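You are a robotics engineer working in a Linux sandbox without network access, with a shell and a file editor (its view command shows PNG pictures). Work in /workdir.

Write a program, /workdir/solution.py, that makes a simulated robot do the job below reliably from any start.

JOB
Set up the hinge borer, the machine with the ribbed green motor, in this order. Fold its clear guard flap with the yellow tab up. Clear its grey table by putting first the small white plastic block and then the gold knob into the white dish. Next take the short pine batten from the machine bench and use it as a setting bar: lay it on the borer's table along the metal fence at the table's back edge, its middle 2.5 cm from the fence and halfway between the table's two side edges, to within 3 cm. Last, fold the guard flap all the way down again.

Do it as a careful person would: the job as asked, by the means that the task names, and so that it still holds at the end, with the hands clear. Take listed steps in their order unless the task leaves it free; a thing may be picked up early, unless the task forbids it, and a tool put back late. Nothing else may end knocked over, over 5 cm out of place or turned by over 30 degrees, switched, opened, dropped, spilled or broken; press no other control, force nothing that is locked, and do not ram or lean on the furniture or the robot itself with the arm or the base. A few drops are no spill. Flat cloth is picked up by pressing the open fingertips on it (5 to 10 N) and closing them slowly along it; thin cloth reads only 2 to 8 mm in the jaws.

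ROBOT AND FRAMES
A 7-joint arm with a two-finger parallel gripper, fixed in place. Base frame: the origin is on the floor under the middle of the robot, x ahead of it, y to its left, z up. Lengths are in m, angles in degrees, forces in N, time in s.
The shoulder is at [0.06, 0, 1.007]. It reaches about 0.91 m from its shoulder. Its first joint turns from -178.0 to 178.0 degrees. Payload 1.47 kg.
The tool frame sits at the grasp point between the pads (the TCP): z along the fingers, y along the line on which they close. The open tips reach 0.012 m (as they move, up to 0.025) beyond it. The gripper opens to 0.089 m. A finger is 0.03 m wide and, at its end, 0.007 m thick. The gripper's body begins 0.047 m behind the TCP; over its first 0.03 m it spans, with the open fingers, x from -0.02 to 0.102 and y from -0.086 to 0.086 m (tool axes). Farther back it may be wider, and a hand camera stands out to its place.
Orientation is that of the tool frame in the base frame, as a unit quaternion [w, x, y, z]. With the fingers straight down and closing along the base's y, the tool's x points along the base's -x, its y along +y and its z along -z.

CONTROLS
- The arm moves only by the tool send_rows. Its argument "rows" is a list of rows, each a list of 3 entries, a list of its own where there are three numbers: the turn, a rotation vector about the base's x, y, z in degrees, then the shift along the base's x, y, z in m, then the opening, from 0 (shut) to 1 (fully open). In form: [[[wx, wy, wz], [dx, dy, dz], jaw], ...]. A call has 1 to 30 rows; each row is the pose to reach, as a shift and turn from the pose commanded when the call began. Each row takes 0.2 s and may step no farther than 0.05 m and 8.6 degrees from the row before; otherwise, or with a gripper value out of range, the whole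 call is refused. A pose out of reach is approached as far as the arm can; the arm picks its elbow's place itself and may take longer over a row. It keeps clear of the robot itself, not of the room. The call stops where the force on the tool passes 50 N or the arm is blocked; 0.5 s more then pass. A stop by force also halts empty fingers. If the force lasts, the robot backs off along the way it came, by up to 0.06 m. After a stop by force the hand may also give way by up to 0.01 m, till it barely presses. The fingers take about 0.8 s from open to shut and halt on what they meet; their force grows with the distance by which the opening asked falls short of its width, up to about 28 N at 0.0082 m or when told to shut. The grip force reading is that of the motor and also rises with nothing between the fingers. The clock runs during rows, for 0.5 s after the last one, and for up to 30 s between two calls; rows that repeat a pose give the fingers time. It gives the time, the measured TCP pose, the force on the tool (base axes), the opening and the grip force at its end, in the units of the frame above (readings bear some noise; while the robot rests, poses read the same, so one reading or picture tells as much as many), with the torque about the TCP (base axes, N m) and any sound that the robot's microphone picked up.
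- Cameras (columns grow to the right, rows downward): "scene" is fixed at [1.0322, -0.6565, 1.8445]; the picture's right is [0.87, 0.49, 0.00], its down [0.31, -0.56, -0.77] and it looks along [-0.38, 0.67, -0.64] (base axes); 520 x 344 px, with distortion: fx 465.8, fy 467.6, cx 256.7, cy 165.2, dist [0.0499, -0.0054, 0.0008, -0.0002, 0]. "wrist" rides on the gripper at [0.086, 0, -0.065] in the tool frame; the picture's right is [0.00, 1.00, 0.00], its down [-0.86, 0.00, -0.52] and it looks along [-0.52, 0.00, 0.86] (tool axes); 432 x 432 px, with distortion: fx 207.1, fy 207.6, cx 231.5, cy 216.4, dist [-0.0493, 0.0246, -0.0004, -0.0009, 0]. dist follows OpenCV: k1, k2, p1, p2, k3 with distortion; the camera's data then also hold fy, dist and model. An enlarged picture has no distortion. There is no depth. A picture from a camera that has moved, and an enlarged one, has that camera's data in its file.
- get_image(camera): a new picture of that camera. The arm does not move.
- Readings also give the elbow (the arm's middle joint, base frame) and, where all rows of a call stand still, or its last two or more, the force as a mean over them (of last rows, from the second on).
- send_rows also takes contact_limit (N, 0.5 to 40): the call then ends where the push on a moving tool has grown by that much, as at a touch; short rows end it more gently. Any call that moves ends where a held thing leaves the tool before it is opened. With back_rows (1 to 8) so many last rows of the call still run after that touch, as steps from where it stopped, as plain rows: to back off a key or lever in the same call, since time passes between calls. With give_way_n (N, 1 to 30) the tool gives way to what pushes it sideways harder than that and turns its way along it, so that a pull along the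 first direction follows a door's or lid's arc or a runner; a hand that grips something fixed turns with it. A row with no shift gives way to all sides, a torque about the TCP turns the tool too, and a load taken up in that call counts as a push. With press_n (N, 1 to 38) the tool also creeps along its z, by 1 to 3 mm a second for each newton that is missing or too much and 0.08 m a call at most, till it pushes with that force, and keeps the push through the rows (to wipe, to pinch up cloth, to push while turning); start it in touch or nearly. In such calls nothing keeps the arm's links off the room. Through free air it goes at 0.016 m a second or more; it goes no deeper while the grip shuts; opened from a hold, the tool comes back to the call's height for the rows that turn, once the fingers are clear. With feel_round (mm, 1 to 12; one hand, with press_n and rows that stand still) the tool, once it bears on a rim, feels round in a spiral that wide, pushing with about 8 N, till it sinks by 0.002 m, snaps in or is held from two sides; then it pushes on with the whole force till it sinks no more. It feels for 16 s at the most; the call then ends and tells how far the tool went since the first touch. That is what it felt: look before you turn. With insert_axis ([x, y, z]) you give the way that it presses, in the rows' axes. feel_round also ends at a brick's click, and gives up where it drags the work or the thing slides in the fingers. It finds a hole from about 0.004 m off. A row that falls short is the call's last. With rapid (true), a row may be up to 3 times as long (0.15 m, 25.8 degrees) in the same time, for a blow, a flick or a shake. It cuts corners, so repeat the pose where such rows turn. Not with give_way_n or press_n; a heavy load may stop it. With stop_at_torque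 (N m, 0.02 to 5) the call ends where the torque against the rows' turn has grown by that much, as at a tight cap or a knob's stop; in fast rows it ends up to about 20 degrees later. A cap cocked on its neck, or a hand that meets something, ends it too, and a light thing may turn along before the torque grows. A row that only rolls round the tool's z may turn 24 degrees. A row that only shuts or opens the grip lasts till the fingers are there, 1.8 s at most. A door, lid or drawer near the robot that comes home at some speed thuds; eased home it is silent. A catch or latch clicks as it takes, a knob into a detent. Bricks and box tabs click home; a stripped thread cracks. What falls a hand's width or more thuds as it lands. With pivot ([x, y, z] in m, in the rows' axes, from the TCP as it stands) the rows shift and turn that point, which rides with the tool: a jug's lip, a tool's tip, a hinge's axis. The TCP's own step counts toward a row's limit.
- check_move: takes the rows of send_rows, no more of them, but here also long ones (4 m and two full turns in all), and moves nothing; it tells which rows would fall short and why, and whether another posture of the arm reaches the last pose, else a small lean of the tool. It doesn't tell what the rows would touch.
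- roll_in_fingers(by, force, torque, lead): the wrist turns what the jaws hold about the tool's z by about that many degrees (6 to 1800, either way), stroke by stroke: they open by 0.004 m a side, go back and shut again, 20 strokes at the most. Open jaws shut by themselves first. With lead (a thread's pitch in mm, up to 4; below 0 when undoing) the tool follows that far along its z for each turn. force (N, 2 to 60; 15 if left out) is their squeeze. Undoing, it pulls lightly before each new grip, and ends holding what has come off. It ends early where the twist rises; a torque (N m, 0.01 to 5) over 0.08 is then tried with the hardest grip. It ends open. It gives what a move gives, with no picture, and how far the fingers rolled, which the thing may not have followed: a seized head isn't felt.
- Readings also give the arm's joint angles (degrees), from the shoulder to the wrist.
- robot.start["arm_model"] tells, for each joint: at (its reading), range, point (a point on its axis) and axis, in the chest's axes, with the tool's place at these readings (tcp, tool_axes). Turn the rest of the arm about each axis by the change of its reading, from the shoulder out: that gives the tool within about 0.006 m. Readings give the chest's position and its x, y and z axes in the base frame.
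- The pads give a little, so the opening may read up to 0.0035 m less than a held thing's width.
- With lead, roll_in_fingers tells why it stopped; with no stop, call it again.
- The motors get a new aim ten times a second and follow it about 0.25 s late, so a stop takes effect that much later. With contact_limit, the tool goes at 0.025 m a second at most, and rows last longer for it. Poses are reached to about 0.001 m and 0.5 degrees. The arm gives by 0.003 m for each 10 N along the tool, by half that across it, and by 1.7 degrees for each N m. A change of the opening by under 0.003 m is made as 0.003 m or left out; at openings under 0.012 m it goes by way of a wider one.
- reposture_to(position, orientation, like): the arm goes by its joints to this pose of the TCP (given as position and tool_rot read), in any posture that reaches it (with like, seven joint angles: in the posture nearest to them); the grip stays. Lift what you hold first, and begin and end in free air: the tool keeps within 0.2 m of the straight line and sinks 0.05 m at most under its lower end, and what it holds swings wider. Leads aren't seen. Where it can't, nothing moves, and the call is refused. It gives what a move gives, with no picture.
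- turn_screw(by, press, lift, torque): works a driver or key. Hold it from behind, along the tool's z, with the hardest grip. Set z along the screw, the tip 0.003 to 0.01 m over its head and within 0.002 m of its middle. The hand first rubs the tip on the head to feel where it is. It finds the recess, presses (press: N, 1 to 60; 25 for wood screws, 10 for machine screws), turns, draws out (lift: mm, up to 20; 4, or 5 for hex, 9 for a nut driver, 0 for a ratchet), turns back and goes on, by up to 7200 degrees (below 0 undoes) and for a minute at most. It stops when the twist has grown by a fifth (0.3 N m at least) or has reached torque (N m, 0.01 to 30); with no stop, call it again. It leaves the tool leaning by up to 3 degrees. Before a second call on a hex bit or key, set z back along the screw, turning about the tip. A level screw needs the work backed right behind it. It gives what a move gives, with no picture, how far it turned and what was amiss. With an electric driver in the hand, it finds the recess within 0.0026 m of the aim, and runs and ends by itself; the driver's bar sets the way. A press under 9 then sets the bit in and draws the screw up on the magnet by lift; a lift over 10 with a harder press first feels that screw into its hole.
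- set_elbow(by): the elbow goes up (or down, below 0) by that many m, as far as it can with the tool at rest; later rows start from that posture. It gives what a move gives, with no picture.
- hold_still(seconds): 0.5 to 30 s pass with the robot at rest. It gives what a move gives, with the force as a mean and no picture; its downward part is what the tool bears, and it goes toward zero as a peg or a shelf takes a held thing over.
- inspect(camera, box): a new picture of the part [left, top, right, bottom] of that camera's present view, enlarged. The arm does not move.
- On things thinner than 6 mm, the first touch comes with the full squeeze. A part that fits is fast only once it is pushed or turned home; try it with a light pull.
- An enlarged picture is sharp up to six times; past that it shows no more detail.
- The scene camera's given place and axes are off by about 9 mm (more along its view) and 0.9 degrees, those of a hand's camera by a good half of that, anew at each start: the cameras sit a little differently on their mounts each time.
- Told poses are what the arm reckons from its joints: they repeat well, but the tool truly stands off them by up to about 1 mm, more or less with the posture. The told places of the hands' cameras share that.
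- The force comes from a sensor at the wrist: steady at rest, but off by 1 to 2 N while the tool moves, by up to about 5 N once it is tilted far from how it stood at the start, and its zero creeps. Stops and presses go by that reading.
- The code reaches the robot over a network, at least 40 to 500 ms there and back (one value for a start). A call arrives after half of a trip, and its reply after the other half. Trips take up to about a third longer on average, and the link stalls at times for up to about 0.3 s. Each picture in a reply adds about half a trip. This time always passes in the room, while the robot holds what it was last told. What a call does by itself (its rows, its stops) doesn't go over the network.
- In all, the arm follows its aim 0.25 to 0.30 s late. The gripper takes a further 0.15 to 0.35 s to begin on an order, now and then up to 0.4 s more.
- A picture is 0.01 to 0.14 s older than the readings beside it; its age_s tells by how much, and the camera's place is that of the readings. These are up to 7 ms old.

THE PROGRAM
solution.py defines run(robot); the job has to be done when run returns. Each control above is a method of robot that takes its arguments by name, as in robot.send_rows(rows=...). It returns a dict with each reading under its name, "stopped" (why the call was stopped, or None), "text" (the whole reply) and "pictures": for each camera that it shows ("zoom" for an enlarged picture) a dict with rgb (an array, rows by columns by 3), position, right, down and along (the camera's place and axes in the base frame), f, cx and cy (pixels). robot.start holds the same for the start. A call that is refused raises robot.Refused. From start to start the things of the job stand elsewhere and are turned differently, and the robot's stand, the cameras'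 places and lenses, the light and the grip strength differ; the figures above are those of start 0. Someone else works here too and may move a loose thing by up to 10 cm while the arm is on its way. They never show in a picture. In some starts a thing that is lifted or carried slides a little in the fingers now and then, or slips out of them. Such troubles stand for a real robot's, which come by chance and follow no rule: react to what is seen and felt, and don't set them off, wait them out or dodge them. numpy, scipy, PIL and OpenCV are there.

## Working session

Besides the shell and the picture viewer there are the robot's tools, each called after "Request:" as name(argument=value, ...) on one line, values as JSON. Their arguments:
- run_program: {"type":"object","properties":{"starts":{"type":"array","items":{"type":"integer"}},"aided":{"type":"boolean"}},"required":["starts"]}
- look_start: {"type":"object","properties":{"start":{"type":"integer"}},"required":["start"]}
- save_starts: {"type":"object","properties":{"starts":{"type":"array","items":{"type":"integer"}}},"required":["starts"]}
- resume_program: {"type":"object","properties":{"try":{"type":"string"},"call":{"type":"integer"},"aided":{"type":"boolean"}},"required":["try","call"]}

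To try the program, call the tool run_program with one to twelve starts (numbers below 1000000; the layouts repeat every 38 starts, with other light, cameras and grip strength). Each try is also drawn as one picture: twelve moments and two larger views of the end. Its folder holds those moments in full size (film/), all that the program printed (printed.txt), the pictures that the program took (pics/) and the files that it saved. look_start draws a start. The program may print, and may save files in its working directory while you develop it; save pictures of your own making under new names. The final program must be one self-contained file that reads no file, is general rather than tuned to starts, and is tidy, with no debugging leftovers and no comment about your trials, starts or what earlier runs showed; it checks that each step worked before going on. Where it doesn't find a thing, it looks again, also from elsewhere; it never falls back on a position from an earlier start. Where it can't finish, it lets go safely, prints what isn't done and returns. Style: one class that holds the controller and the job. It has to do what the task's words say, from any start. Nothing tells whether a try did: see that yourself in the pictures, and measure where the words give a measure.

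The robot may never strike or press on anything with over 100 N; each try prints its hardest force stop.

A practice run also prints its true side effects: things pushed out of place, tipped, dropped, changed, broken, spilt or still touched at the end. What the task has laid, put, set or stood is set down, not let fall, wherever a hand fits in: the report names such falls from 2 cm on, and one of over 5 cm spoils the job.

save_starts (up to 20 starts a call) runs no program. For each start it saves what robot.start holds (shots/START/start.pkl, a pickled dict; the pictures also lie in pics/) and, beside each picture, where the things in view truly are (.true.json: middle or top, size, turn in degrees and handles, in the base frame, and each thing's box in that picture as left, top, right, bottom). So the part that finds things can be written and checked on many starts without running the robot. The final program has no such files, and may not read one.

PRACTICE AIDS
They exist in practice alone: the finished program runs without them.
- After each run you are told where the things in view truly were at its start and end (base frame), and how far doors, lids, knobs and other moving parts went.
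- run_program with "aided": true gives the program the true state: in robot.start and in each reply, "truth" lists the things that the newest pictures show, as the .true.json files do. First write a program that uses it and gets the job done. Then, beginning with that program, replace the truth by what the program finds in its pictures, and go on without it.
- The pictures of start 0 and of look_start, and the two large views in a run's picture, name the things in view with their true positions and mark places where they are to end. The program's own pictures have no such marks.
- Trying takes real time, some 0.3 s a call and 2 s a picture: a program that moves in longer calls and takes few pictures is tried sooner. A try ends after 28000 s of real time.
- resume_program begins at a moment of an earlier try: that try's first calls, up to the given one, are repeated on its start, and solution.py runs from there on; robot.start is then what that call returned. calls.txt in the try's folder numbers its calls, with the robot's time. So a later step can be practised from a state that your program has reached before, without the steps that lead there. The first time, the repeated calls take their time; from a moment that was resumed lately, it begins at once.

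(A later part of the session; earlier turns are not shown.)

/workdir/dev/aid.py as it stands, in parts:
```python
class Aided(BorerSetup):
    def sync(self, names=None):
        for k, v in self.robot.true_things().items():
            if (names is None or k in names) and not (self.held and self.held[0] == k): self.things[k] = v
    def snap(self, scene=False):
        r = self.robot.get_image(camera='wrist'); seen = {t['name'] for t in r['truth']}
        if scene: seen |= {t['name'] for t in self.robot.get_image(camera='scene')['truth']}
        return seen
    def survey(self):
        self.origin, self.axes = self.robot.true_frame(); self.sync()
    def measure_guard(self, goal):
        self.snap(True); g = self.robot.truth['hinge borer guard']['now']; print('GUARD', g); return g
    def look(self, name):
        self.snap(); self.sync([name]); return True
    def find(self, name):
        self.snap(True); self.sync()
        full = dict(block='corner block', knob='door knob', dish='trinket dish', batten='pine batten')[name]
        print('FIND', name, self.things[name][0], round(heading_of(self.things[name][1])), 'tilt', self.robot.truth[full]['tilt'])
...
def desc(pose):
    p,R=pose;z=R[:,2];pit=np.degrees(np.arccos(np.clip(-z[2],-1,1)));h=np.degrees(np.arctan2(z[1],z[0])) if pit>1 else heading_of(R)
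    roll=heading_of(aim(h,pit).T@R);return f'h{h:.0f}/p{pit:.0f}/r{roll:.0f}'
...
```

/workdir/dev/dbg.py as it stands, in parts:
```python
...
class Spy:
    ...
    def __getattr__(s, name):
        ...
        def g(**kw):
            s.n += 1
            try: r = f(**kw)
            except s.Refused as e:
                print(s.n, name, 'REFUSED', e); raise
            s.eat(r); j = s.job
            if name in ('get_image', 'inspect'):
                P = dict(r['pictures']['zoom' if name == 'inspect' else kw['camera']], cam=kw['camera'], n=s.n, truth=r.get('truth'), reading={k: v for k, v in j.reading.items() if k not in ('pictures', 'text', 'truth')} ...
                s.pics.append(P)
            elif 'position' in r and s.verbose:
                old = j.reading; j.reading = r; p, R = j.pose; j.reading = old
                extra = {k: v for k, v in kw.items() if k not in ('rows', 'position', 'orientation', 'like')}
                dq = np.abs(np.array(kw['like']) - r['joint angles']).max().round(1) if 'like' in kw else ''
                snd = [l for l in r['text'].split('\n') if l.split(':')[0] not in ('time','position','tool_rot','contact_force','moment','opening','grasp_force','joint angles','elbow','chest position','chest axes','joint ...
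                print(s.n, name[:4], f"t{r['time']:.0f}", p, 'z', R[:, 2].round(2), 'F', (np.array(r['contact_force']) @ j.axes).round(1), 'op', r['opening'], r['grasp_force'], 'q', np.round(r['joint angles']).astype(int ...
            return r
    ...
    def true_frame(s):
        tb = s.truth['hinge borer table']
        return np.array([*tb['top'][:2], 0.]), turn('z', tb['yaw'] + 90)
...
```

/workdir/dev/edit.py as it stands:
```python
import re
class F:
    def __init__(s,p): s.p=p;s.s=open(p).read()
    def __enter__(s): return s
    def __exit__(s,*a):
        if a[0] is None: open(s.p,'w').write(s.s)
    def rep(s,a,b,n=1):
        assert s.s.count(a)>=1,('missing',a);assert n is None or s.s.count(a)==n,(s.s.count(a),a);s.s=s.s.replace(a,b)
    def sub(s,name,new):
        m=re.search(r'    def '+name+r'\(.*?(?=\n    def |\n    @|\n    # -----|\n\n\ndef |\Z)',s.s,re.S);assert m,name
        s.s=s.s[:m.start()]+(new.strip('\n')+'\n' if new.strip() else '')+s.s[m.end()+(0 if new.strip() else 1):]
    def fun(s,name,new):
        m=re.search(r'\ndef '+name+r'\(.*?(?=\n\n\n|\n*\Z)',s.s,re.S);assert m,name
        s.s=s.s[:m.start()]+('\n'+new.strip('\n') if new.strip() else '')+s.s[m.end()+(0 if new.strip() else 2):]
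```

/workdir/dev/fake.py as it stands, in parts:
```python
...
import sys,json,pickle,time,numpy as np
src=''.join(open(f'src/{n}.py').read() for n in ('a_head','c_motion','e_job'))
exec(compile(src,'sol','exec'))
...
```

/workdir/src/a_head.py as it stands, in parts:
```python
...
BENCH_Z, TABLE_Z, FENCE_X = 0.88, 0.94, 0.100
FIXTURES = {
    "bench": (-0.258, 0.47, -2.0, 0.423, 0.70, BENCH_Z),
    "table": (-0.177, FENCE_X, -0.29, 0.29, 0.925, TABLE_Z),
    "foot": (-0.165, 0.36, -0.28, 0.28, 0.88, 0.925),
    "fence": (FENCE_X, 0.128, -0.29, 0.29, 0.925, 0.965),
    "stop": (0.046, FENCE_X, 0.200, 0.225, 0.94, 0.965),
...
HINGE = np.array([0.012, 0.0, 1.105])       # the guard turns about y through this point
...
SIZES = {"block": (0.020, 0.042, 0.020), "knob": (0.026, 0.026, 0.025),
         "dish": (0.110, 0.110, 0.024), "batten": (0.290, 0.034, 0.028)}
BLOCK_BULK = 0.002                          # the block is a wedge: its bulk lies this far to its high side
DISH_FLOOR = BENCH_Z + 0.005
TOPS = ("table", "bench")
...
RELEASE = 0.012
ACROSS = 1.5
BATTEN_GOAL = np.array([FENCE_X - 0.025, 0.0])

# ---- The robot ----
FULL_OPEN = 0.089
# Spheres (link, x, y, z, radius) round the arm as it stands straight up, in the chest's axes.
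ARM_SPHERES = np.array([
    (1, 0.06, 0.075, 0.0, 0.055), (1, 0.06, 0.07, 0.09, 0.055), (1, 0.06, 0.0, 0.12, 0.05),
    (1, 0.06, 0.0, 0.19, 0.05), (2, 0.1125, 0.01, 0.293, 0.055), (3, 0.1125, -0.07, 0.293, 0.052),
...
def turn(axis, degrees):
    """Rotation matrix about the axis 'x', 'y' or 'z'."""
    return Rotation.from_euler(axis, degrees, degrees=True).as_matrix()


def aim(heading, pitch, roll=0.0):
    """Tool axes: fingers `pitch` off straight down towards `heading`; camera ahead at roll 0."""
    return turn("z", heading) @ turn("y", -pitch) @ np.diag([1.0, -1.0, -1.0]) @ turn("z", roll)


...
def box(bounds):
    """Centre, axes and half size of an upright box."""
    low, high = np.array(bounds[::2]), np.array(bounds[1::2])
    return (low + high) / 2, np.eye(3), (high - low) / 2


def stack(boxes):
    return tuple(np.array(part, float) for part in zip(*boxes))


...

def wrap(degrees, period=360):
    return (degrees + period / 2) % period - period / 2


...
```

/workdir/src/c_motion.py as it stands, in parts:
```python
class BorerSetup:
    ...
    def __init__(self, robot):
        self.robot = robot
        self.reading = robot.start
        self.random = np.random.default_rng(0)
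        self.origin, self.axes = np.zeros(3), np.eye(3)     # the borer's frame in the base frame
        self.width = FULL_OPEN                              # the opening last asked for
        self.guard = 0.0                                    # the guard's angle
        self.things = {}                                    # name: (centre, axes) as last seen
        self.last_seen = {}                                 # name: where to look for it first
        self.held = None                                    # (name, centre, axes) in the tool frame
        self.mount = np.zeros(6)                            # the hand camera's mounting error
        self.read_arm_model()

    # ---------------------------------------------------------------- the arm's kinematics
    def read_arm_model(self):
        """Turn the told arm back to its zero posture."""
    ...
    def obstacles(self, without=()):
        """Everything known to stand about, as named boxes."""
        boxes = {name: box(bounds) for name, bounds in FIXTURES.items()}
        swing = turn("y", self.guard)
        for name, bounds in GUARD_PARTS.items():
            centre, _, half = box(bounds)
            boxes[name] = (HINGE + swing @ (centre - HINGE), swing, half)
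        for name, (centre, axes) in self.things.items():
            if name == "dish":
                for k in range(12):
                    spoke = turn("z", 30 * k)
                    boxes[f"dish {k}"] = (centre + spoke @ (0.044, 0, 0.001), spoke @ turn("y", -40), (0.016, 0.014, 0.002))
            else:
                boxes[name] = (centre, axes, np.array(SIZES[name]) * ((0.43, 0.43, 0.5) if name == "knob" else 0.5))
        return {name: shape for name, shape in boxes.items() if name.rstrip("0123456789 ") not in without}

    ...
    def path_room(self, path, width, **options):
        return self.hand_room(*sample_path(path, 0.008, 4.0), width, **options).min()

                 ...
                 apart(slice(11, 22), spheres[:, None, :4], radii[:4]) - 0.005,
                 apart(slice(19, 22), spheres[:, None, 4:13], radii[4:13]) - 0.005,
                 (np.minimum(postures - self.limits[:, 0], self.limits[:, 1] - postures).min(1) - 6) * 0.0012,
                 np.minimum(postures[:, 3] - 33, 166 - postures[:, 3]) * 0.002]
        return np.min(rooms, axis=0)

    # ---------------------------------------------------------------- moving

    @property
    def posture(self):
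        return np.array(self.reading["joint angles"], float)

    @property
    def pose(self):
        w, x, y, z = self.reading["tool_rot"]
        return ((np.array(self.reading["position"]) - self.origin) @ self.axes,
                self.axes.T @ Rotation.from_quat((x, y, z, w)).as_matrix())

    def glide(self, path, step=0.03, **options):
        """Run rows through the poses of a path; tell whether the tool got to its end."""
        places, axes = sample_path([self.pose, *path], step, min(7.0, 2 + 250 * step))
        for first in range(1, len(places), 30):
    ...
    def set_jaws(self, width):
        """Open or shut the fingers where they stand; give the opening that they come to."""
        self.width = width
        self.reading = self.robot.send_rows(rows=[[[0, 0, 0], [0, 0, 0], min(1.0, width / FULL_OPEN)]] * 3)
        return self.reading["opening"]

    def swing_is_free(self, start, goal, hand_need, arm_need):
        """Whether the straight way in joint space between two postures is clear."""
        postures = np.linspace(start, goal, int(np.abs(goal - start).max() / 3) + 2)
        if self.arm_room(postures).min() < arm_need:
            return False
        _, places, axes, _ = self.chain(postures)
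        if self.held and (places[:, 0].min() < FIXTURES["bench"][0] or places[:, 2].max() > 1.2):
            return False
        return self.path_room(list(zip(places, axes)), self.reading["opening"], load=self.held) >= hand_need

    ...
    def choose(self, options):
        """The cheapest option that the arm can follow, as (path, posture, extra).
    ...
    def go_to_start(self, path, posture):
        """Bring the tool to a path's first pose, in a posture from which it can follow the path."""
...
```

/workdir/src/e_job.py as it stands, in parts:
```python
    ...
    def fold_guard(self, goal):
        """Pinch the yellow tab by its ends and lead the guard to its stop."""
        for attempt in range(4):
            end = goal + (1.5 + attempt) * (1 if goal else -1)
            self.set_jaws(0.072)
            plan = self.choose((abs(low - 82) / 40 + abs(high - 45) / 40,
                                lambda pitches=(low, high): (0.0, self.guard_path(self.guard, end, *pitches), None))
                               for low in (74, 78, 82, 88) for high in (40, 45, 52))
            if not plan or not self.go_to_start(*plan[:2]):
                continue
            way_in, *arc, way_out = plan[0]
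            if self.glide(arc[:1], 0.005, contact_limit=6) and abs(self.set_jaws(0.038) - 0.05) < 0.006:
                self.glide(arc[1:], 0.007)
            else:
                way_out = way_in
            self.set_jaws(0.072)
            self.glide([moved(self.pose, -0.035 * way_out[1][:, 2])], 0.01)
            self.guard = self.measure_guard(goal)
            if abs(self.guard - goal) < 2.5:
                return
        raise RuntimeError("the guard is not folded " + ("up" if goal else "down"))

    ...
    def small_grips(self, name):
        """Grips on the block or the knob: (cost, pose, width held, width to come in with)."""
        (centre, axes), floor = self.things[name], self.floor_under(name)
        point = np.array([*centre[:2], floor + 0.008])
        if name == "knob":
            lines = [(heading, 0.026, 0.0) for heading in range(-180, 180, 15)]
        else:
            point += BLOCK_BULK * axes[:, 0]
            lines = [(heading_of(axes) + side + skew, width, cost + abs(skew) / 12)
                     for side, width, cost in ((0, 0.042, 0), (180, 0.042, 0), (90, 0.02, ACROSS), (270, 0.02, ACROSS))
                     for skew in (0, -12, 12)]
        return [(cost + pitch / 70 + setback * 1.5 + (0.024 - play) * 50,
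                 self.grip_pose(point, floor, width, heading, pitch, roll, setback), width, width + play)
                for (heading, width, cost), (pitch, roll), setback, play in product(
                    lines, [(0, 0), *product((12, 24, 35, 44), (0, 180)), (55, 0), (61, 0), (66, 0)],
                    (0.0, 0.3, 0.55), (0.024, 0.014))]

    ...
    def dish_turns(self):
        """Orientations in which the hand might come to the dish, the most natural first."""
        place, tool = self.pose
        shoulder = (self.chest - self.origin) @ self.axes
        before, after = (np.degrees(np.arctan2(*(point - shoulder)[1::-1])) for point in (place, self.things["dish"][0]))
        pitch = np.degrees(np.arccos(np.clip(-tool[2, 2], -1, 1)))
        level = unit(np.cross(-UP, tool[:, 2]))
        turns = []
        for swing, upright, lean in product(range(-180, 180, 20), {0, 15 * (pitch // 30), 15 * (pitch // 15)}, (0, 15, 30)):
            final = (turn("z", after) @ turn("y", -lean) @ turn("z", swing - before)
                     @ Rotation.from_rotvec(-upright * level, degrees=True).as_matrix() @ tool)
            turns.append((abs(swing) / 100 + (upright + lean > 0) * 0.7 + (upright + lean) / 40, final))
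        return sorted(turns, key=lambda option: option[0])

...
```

View /workdir/dev/t.png

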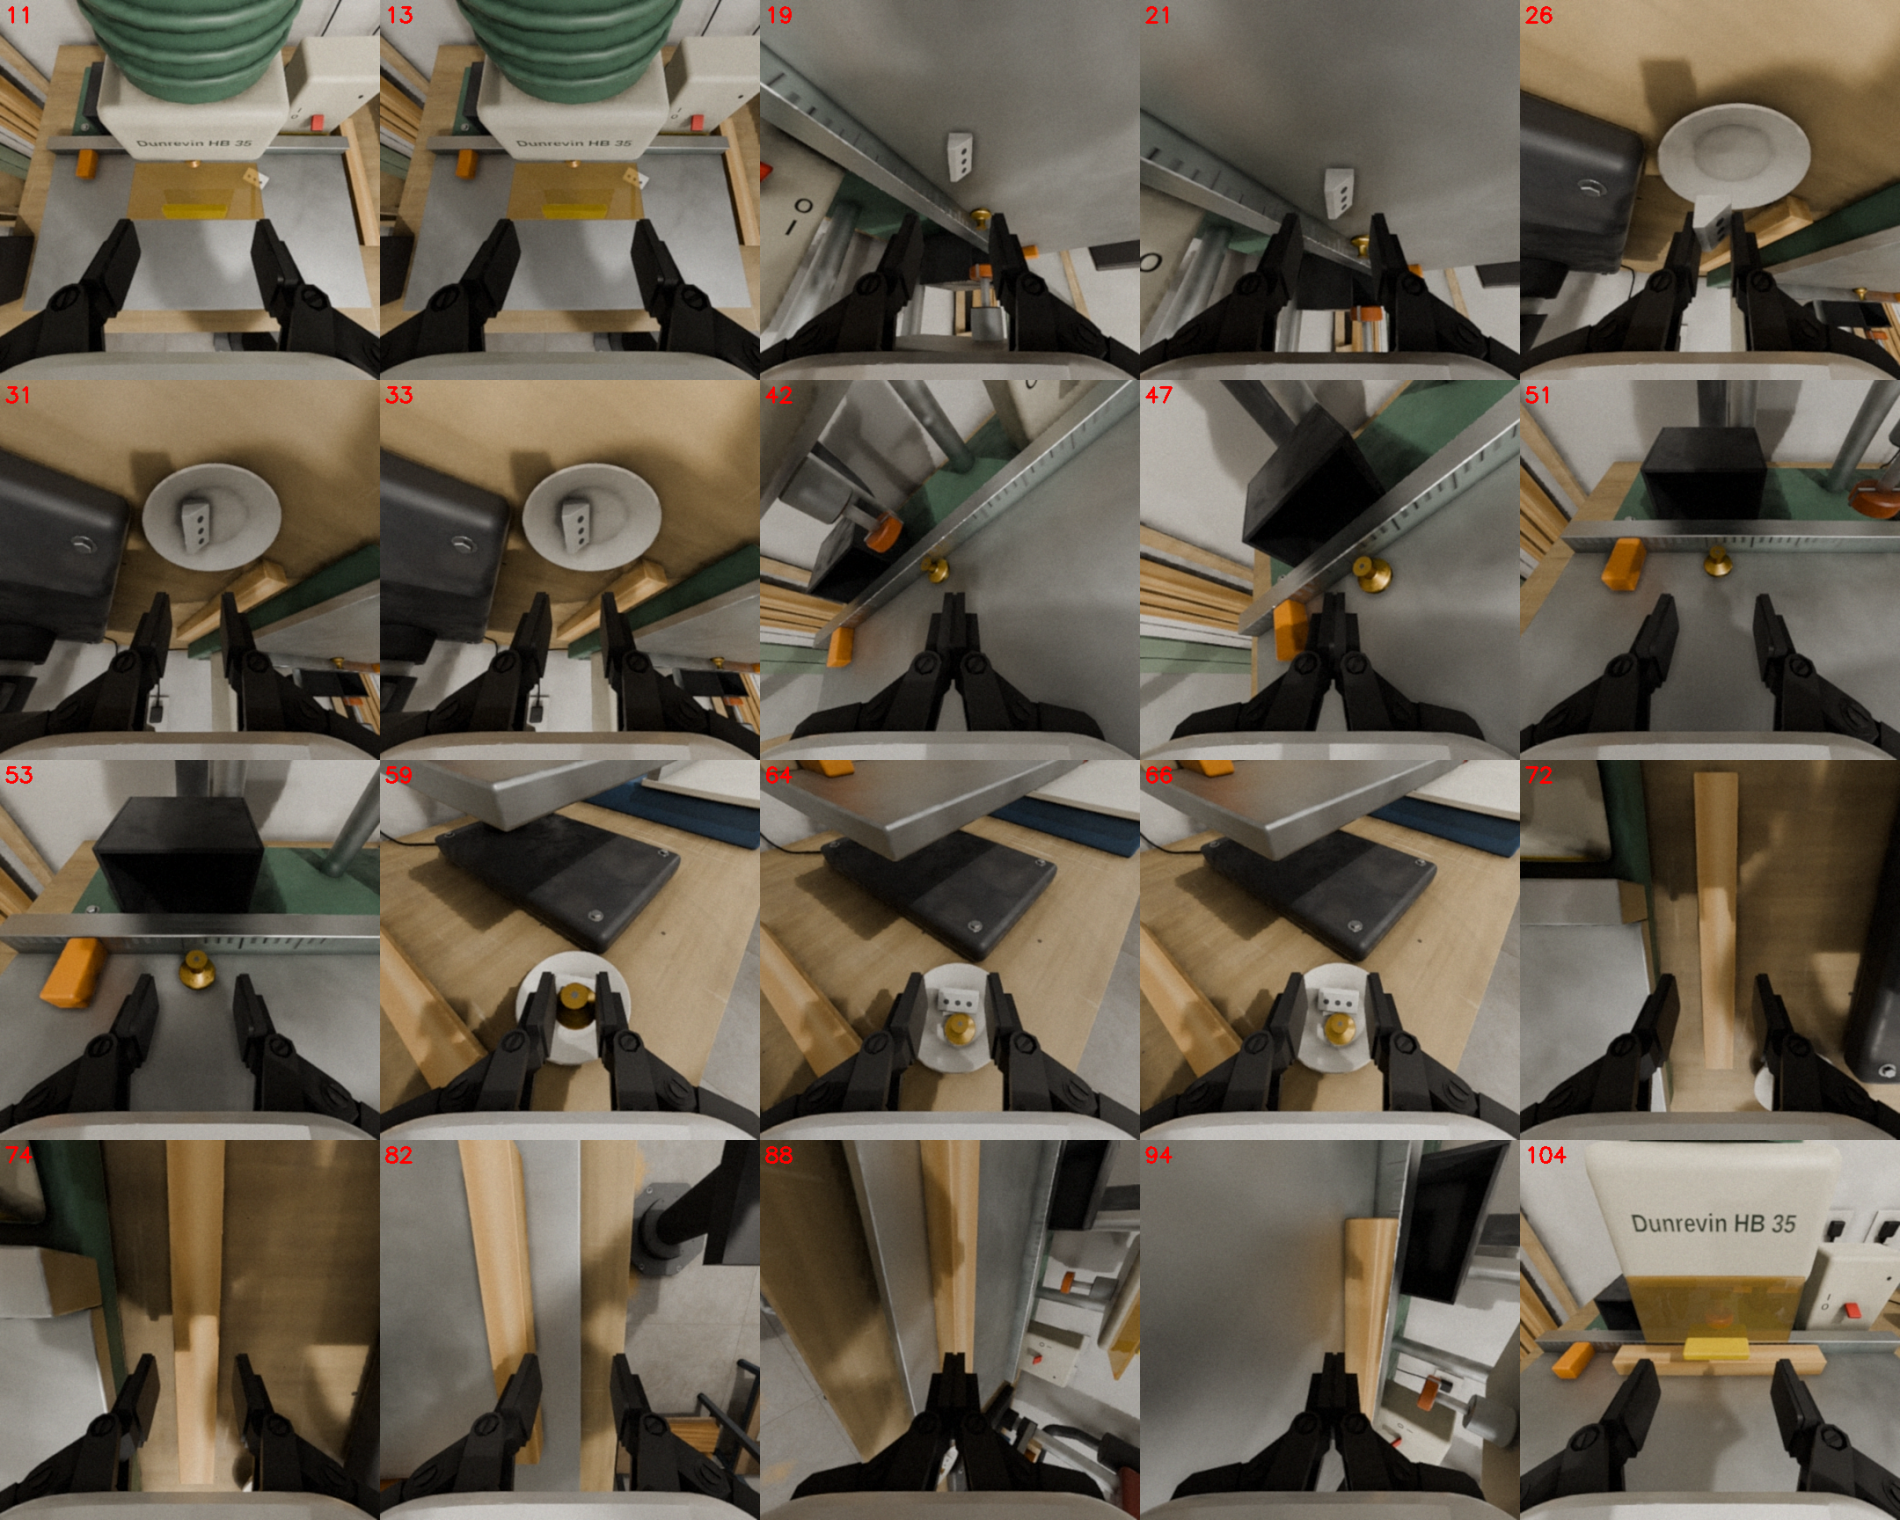

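View /workdir/dev/m0.png

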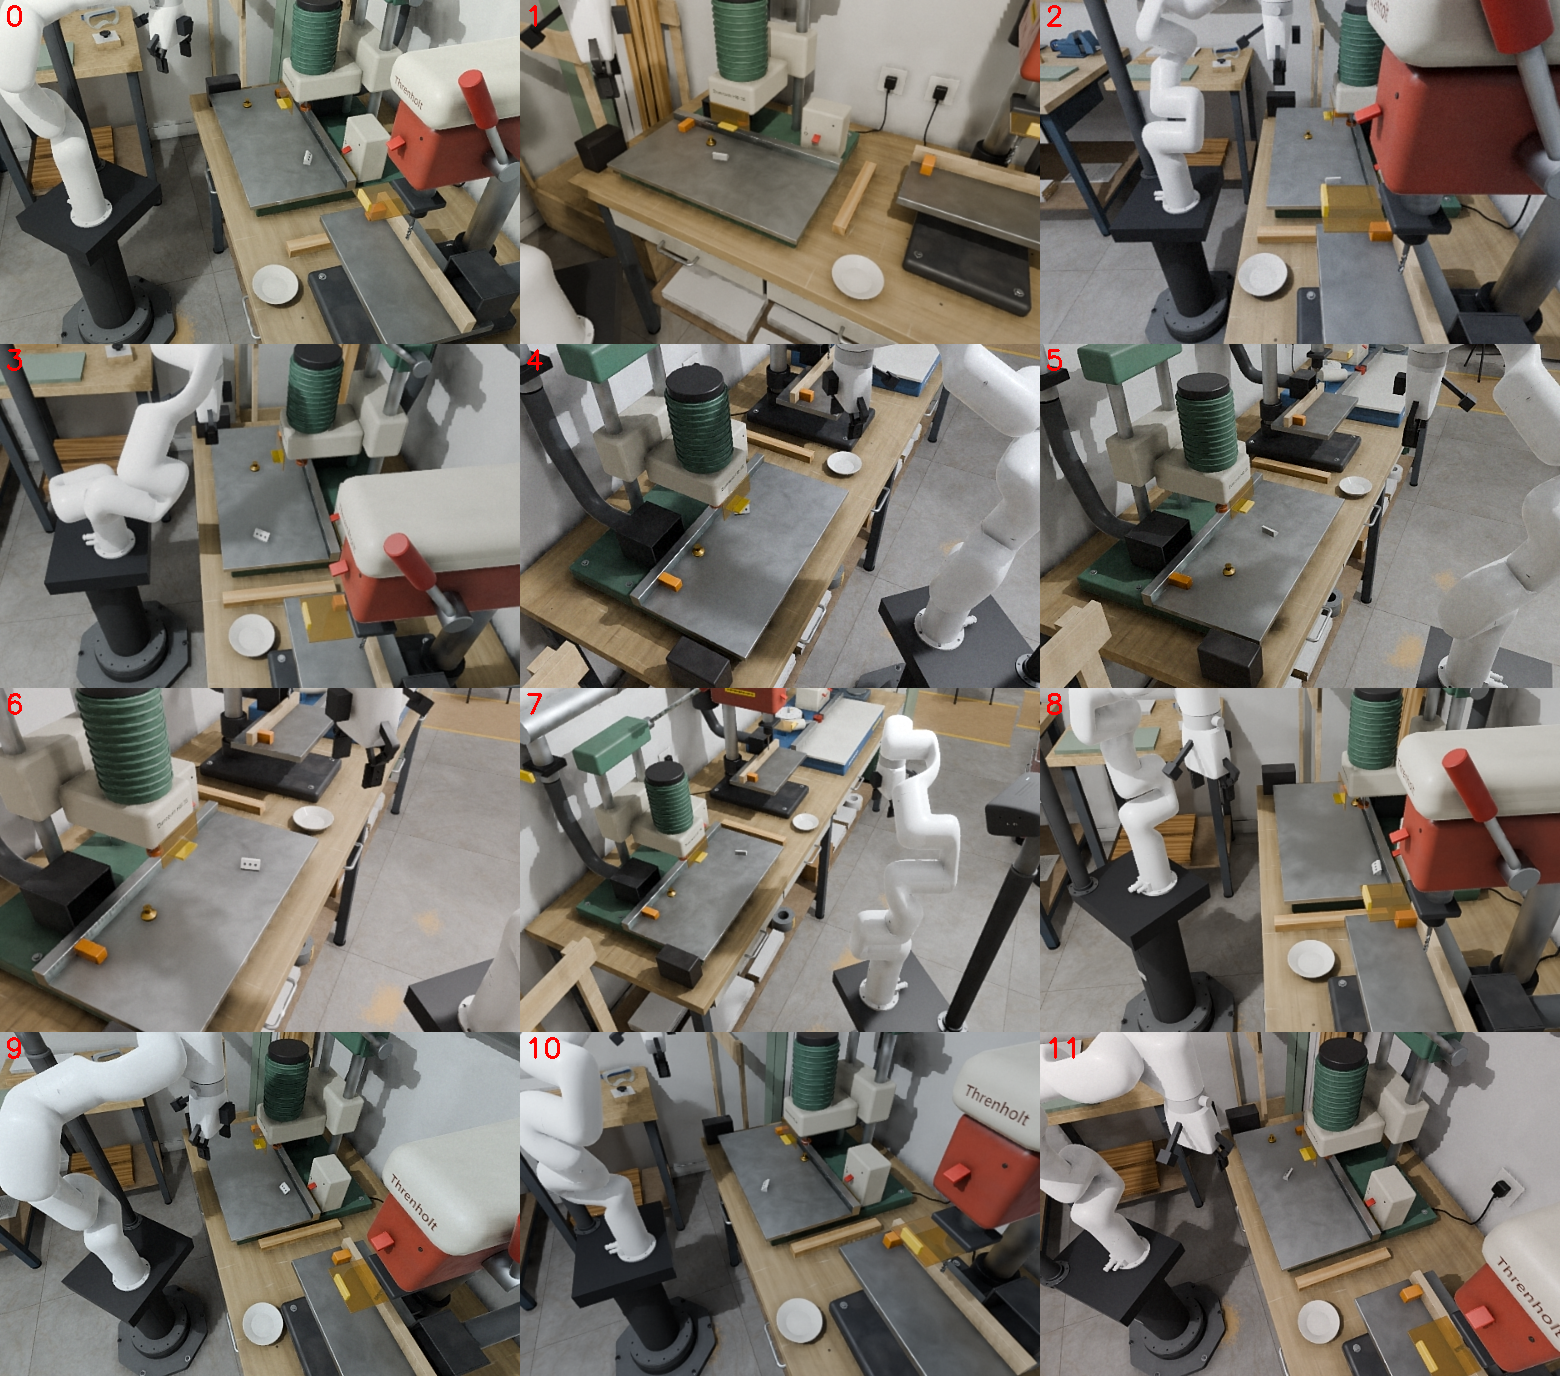

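```bash
cd /workdir && export OMP_NUM_THREADS=1 OPENBLAS_NUM_THREADS=1 && cat > src/d_view.py <<'EOF'
    # ---------------------------------------------------------------- going to look

    def view_pose(self, target, heading, slope, roll, distance):
        """The pose from which the hand camera looks at a target, `slope` degrees off straight down."""
        axes = aim(heading, slope + SIGHT * (-1 if roll else 1), roll)
        sight = axes @ turn("y", -SIGHT)[:, 2]
        return target - distance * sight - axes @ CAMERA_PLACE, axes

    def go_to_view(self, target, distance, slope=25, side=0, rolls=(0, 180)):
        """Bring the hand camera to where it has a clear sight of a target."""
        facing = heading_to(self.shoulder, target) / 2 + side
        ring = target + np.array([0.03 * turn("z", angle)[:, 0] for angle in range(0, 360, 60)])
        solids = stack(self.obstacles((*SIZES, "guard", "bench", "table", "foot")).values())

        def make(pose):
            if self.path_room([pose], self.width, load=self.held) < 0.025:
                return None
            if self.held and not self.may_carry(pose[0][None]):
                return None
            return 3.0 * is_hidden(pose[0] + pose[1] @ CAMERA_PLACE, ring, solids).mean(), [pose], None

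        if not self.held and self.width < FULL_OPEN:
            self.set_jaws(FULL_OPEN)
        plan = self.choose((abs(swing) / 50 + abs(tilt) / 25 + (stretch - 1) * 2,
                            lambda pose=self.view_pose(target, facing + swing, slope + tilt, roll, distance * stretch): make(pose))
                           for swing, tilt, roll, stretch in product((0, -25, 25, -50, 50), (0, -15, 15, 30), rolls, (1, 1.25)))
        return bool(plan) and self.go_to_start(*plan[:2])
EOF
cat > dev/t.py <<'EOF'
from edit import F
with F('src/a_head.py') as f:
    f.rep("BLOCK_BULK = 0.002                          # the block is a wedge: its bulk lies this far to its high side\n","")
    f.rep("DISH_FLOOR = BENCH_Z + 0.005","DISH_FLOOR = BENCH_Z + 0.008")
    f.rep("ACROSS = 1.5\n","")
    f.rep("FULL_OPEN = 0.089\n","FULL_OPEN = 0.089\nCAMERA_PLACE = np.array([0.086, 0.0, -0.065])\nSIGHT = 19.0                                # the middle of the hand camera's free view, off the fingers' line\n")
    f.rep('''def wrap(''','''def heading_to(start, goal):
    return np.degrees(np.arctan2(goal[1] - start[1], goal[0] - start[0]))


def is_hidden(eye, points, boxes):
    """Which of the points have one of the stacked boxes between them and the eye."""
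    centres, axes, halves = boxes
    start = np.einsum("bi,bij->bj", eye - centres, axes)
    rays = ((points - eye) @ axes.transpose(1, 0, 2).reshape(3, -1)).reshape(len(points), -1, 3)
    pace = 1 / np.where(np.abs(rays) < 1e-9, 1e-9, rays)
    enter, leave = (-start * pace - halves * np.abs(pace)).max(2), (-start * pace + halves * np.abs(pace)).min(2)
    return ((enter < leave) & (enter > 0) & (enter < 1)).any(1)


def wrap(''')
with F('src/c_motion.py') as f:
    f.rep('''        self.read_arm_model()
''','''        self.margin = 0.0                                   # how far the borer's frame may be off
        self.read_arm_model()
''')
    f.rep('''        boxes = {name: box(bounds) for name, bounds in FIXTURES.items()}''','''        boxes = {name: box(bounds + self.margin * np.array((-1, 1, -1, 1, 0, 0))) for name, bounds in FIXTURES.items()}''')
    f.rep('''            boxes[name] = (HINGE + swing @ (centre - HINGE), swing, half)''','''            boxes[name] = (HINGE + swing @ (centre - HINGE), swing, half + self.margin)''')
    f.rep('''    @property
    def pose(self):''','''    @property
    def shoulder(self):
        return (self.chest + self.joints[0][0] - self.origin) @ self.axes

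    @property
    def pose(self):''')
    f.rep('''        if self.held and (places[:, 0].min() < FIXTURES["bench"][0] or places[:, 2].max() > 1.2):''','''        if self.held and not self.may_carry(places):''')
    f.rep('''    def swing_is_free(''','''    @staticmethod
    def may_carry(places):
        """A load stays low and over the bench."""
        return places[:, 0].min() > FIXTURES["bench"][0] and places[:, 2].max() < 1.2

    def swing_is_free(''')
    f.rep("(0.044, 0, 0.001)","(0.044, 0, 0.002)")
with F('src/e_job.py') as f:
    f.rep("            point += BLOCK_BULK * axes[:, 0]\n","")
    f.rep("(90, 0.02, ACROSS), (270, 0.02, ACROSS)","(90, 0.02, 0.3), (270, 0.02, 0.3)")
    f.rep('''        shoulder = (self.chest - self.origin) @ self.axes
        before, after = (np.degrees(np.arctan2(*(point - shoulder)[1::-1])) for point in (place, self.things["dish"][0]))
''','''        before, after = heading_to(self.shoulder, place), heading_to(self.shoulder, self.things["dish"][0])
''')
    f.rep("end = goal + (1.5 + attempt) * (1 if goal else -1)","end = goal + 2 + 2 * attempt if goal else -6 - 2 * attempt")
with F('dev/aid.py') as f:
    f.rep("""self.robot.true_frame(); self.sync()
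""","""self.robot.true_frame(); self.sync()
        self.margin = 0.03
        for target, rolls, side in (((-0.02, -0.40, 0.89), (180,), 0), ((-0.02, -0.05, 0.94), (180,), 0), ((0.0, 0.1, 0.94), (0,), -20), ((0.0, -0.15, 0.94), (0,), 20)):
            print('VIEW', self.go_to_view(np.array(target), 0.36, 25, side, rolls), desc(self.pose)); self.snap(); self.margin = 0.01
        self.margin = 0.0
""")
    f.rep("""        self.snap(True); self.sync()
""","""        if name == 'batten' or name not in self.last_seen: self.go_to_view(self.last_seen.get(name, self.things[name][0]), 0.3)
        self.snap(True); self.sync()
""")
with F('dev/fake.py') as f:
    f.rep("('a_head','c_motion','e_job')","('a_head','c_motion','d_view','e_job')")
with F('dev/dbg.py') as f:
    f.rep("things=dict(j.things))","things=dict(j.things), alltruth=dict(s.truth), width=j.width)")
EOF
python3 dev/t.py
cat > dev/mk.sh <<'EOF'
cd /workdir; (cat src/a_head.py; echo; echo; cat src/c_motion.py; echo; cat src/d_view.py; echo; cat src/e_job.py dev/dbg.py dev/aid.py) > solution.py
EOF
bash dev/mk.sh; timeout 300 python3 dev/fake.py 2 3 2>&1 | tail
```

```text
2 ok 5s rep22 room19 block[h-86/p0/r0 w42/66 gap22] >h-122/p0/r-0 knob[h-30/p24/r180 w26/50 gap11] >h-118/p24/r-180 batten[h0/p0/r0 w34/62 gap16 off0] >h-90/p0/r-0 pushTrue
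3 ok 10s rep26 room19 block[h-124/p0/r0 w42/66 gap22] >h-150/p0/r0 knob[h-105/p24/r180 w26/50 gap15] jointcarry >h-129/p24/r-180 batten[h0/p0/r0 w34/62 gap22 off0] >h-90/p0/r-0 pushTrue
```

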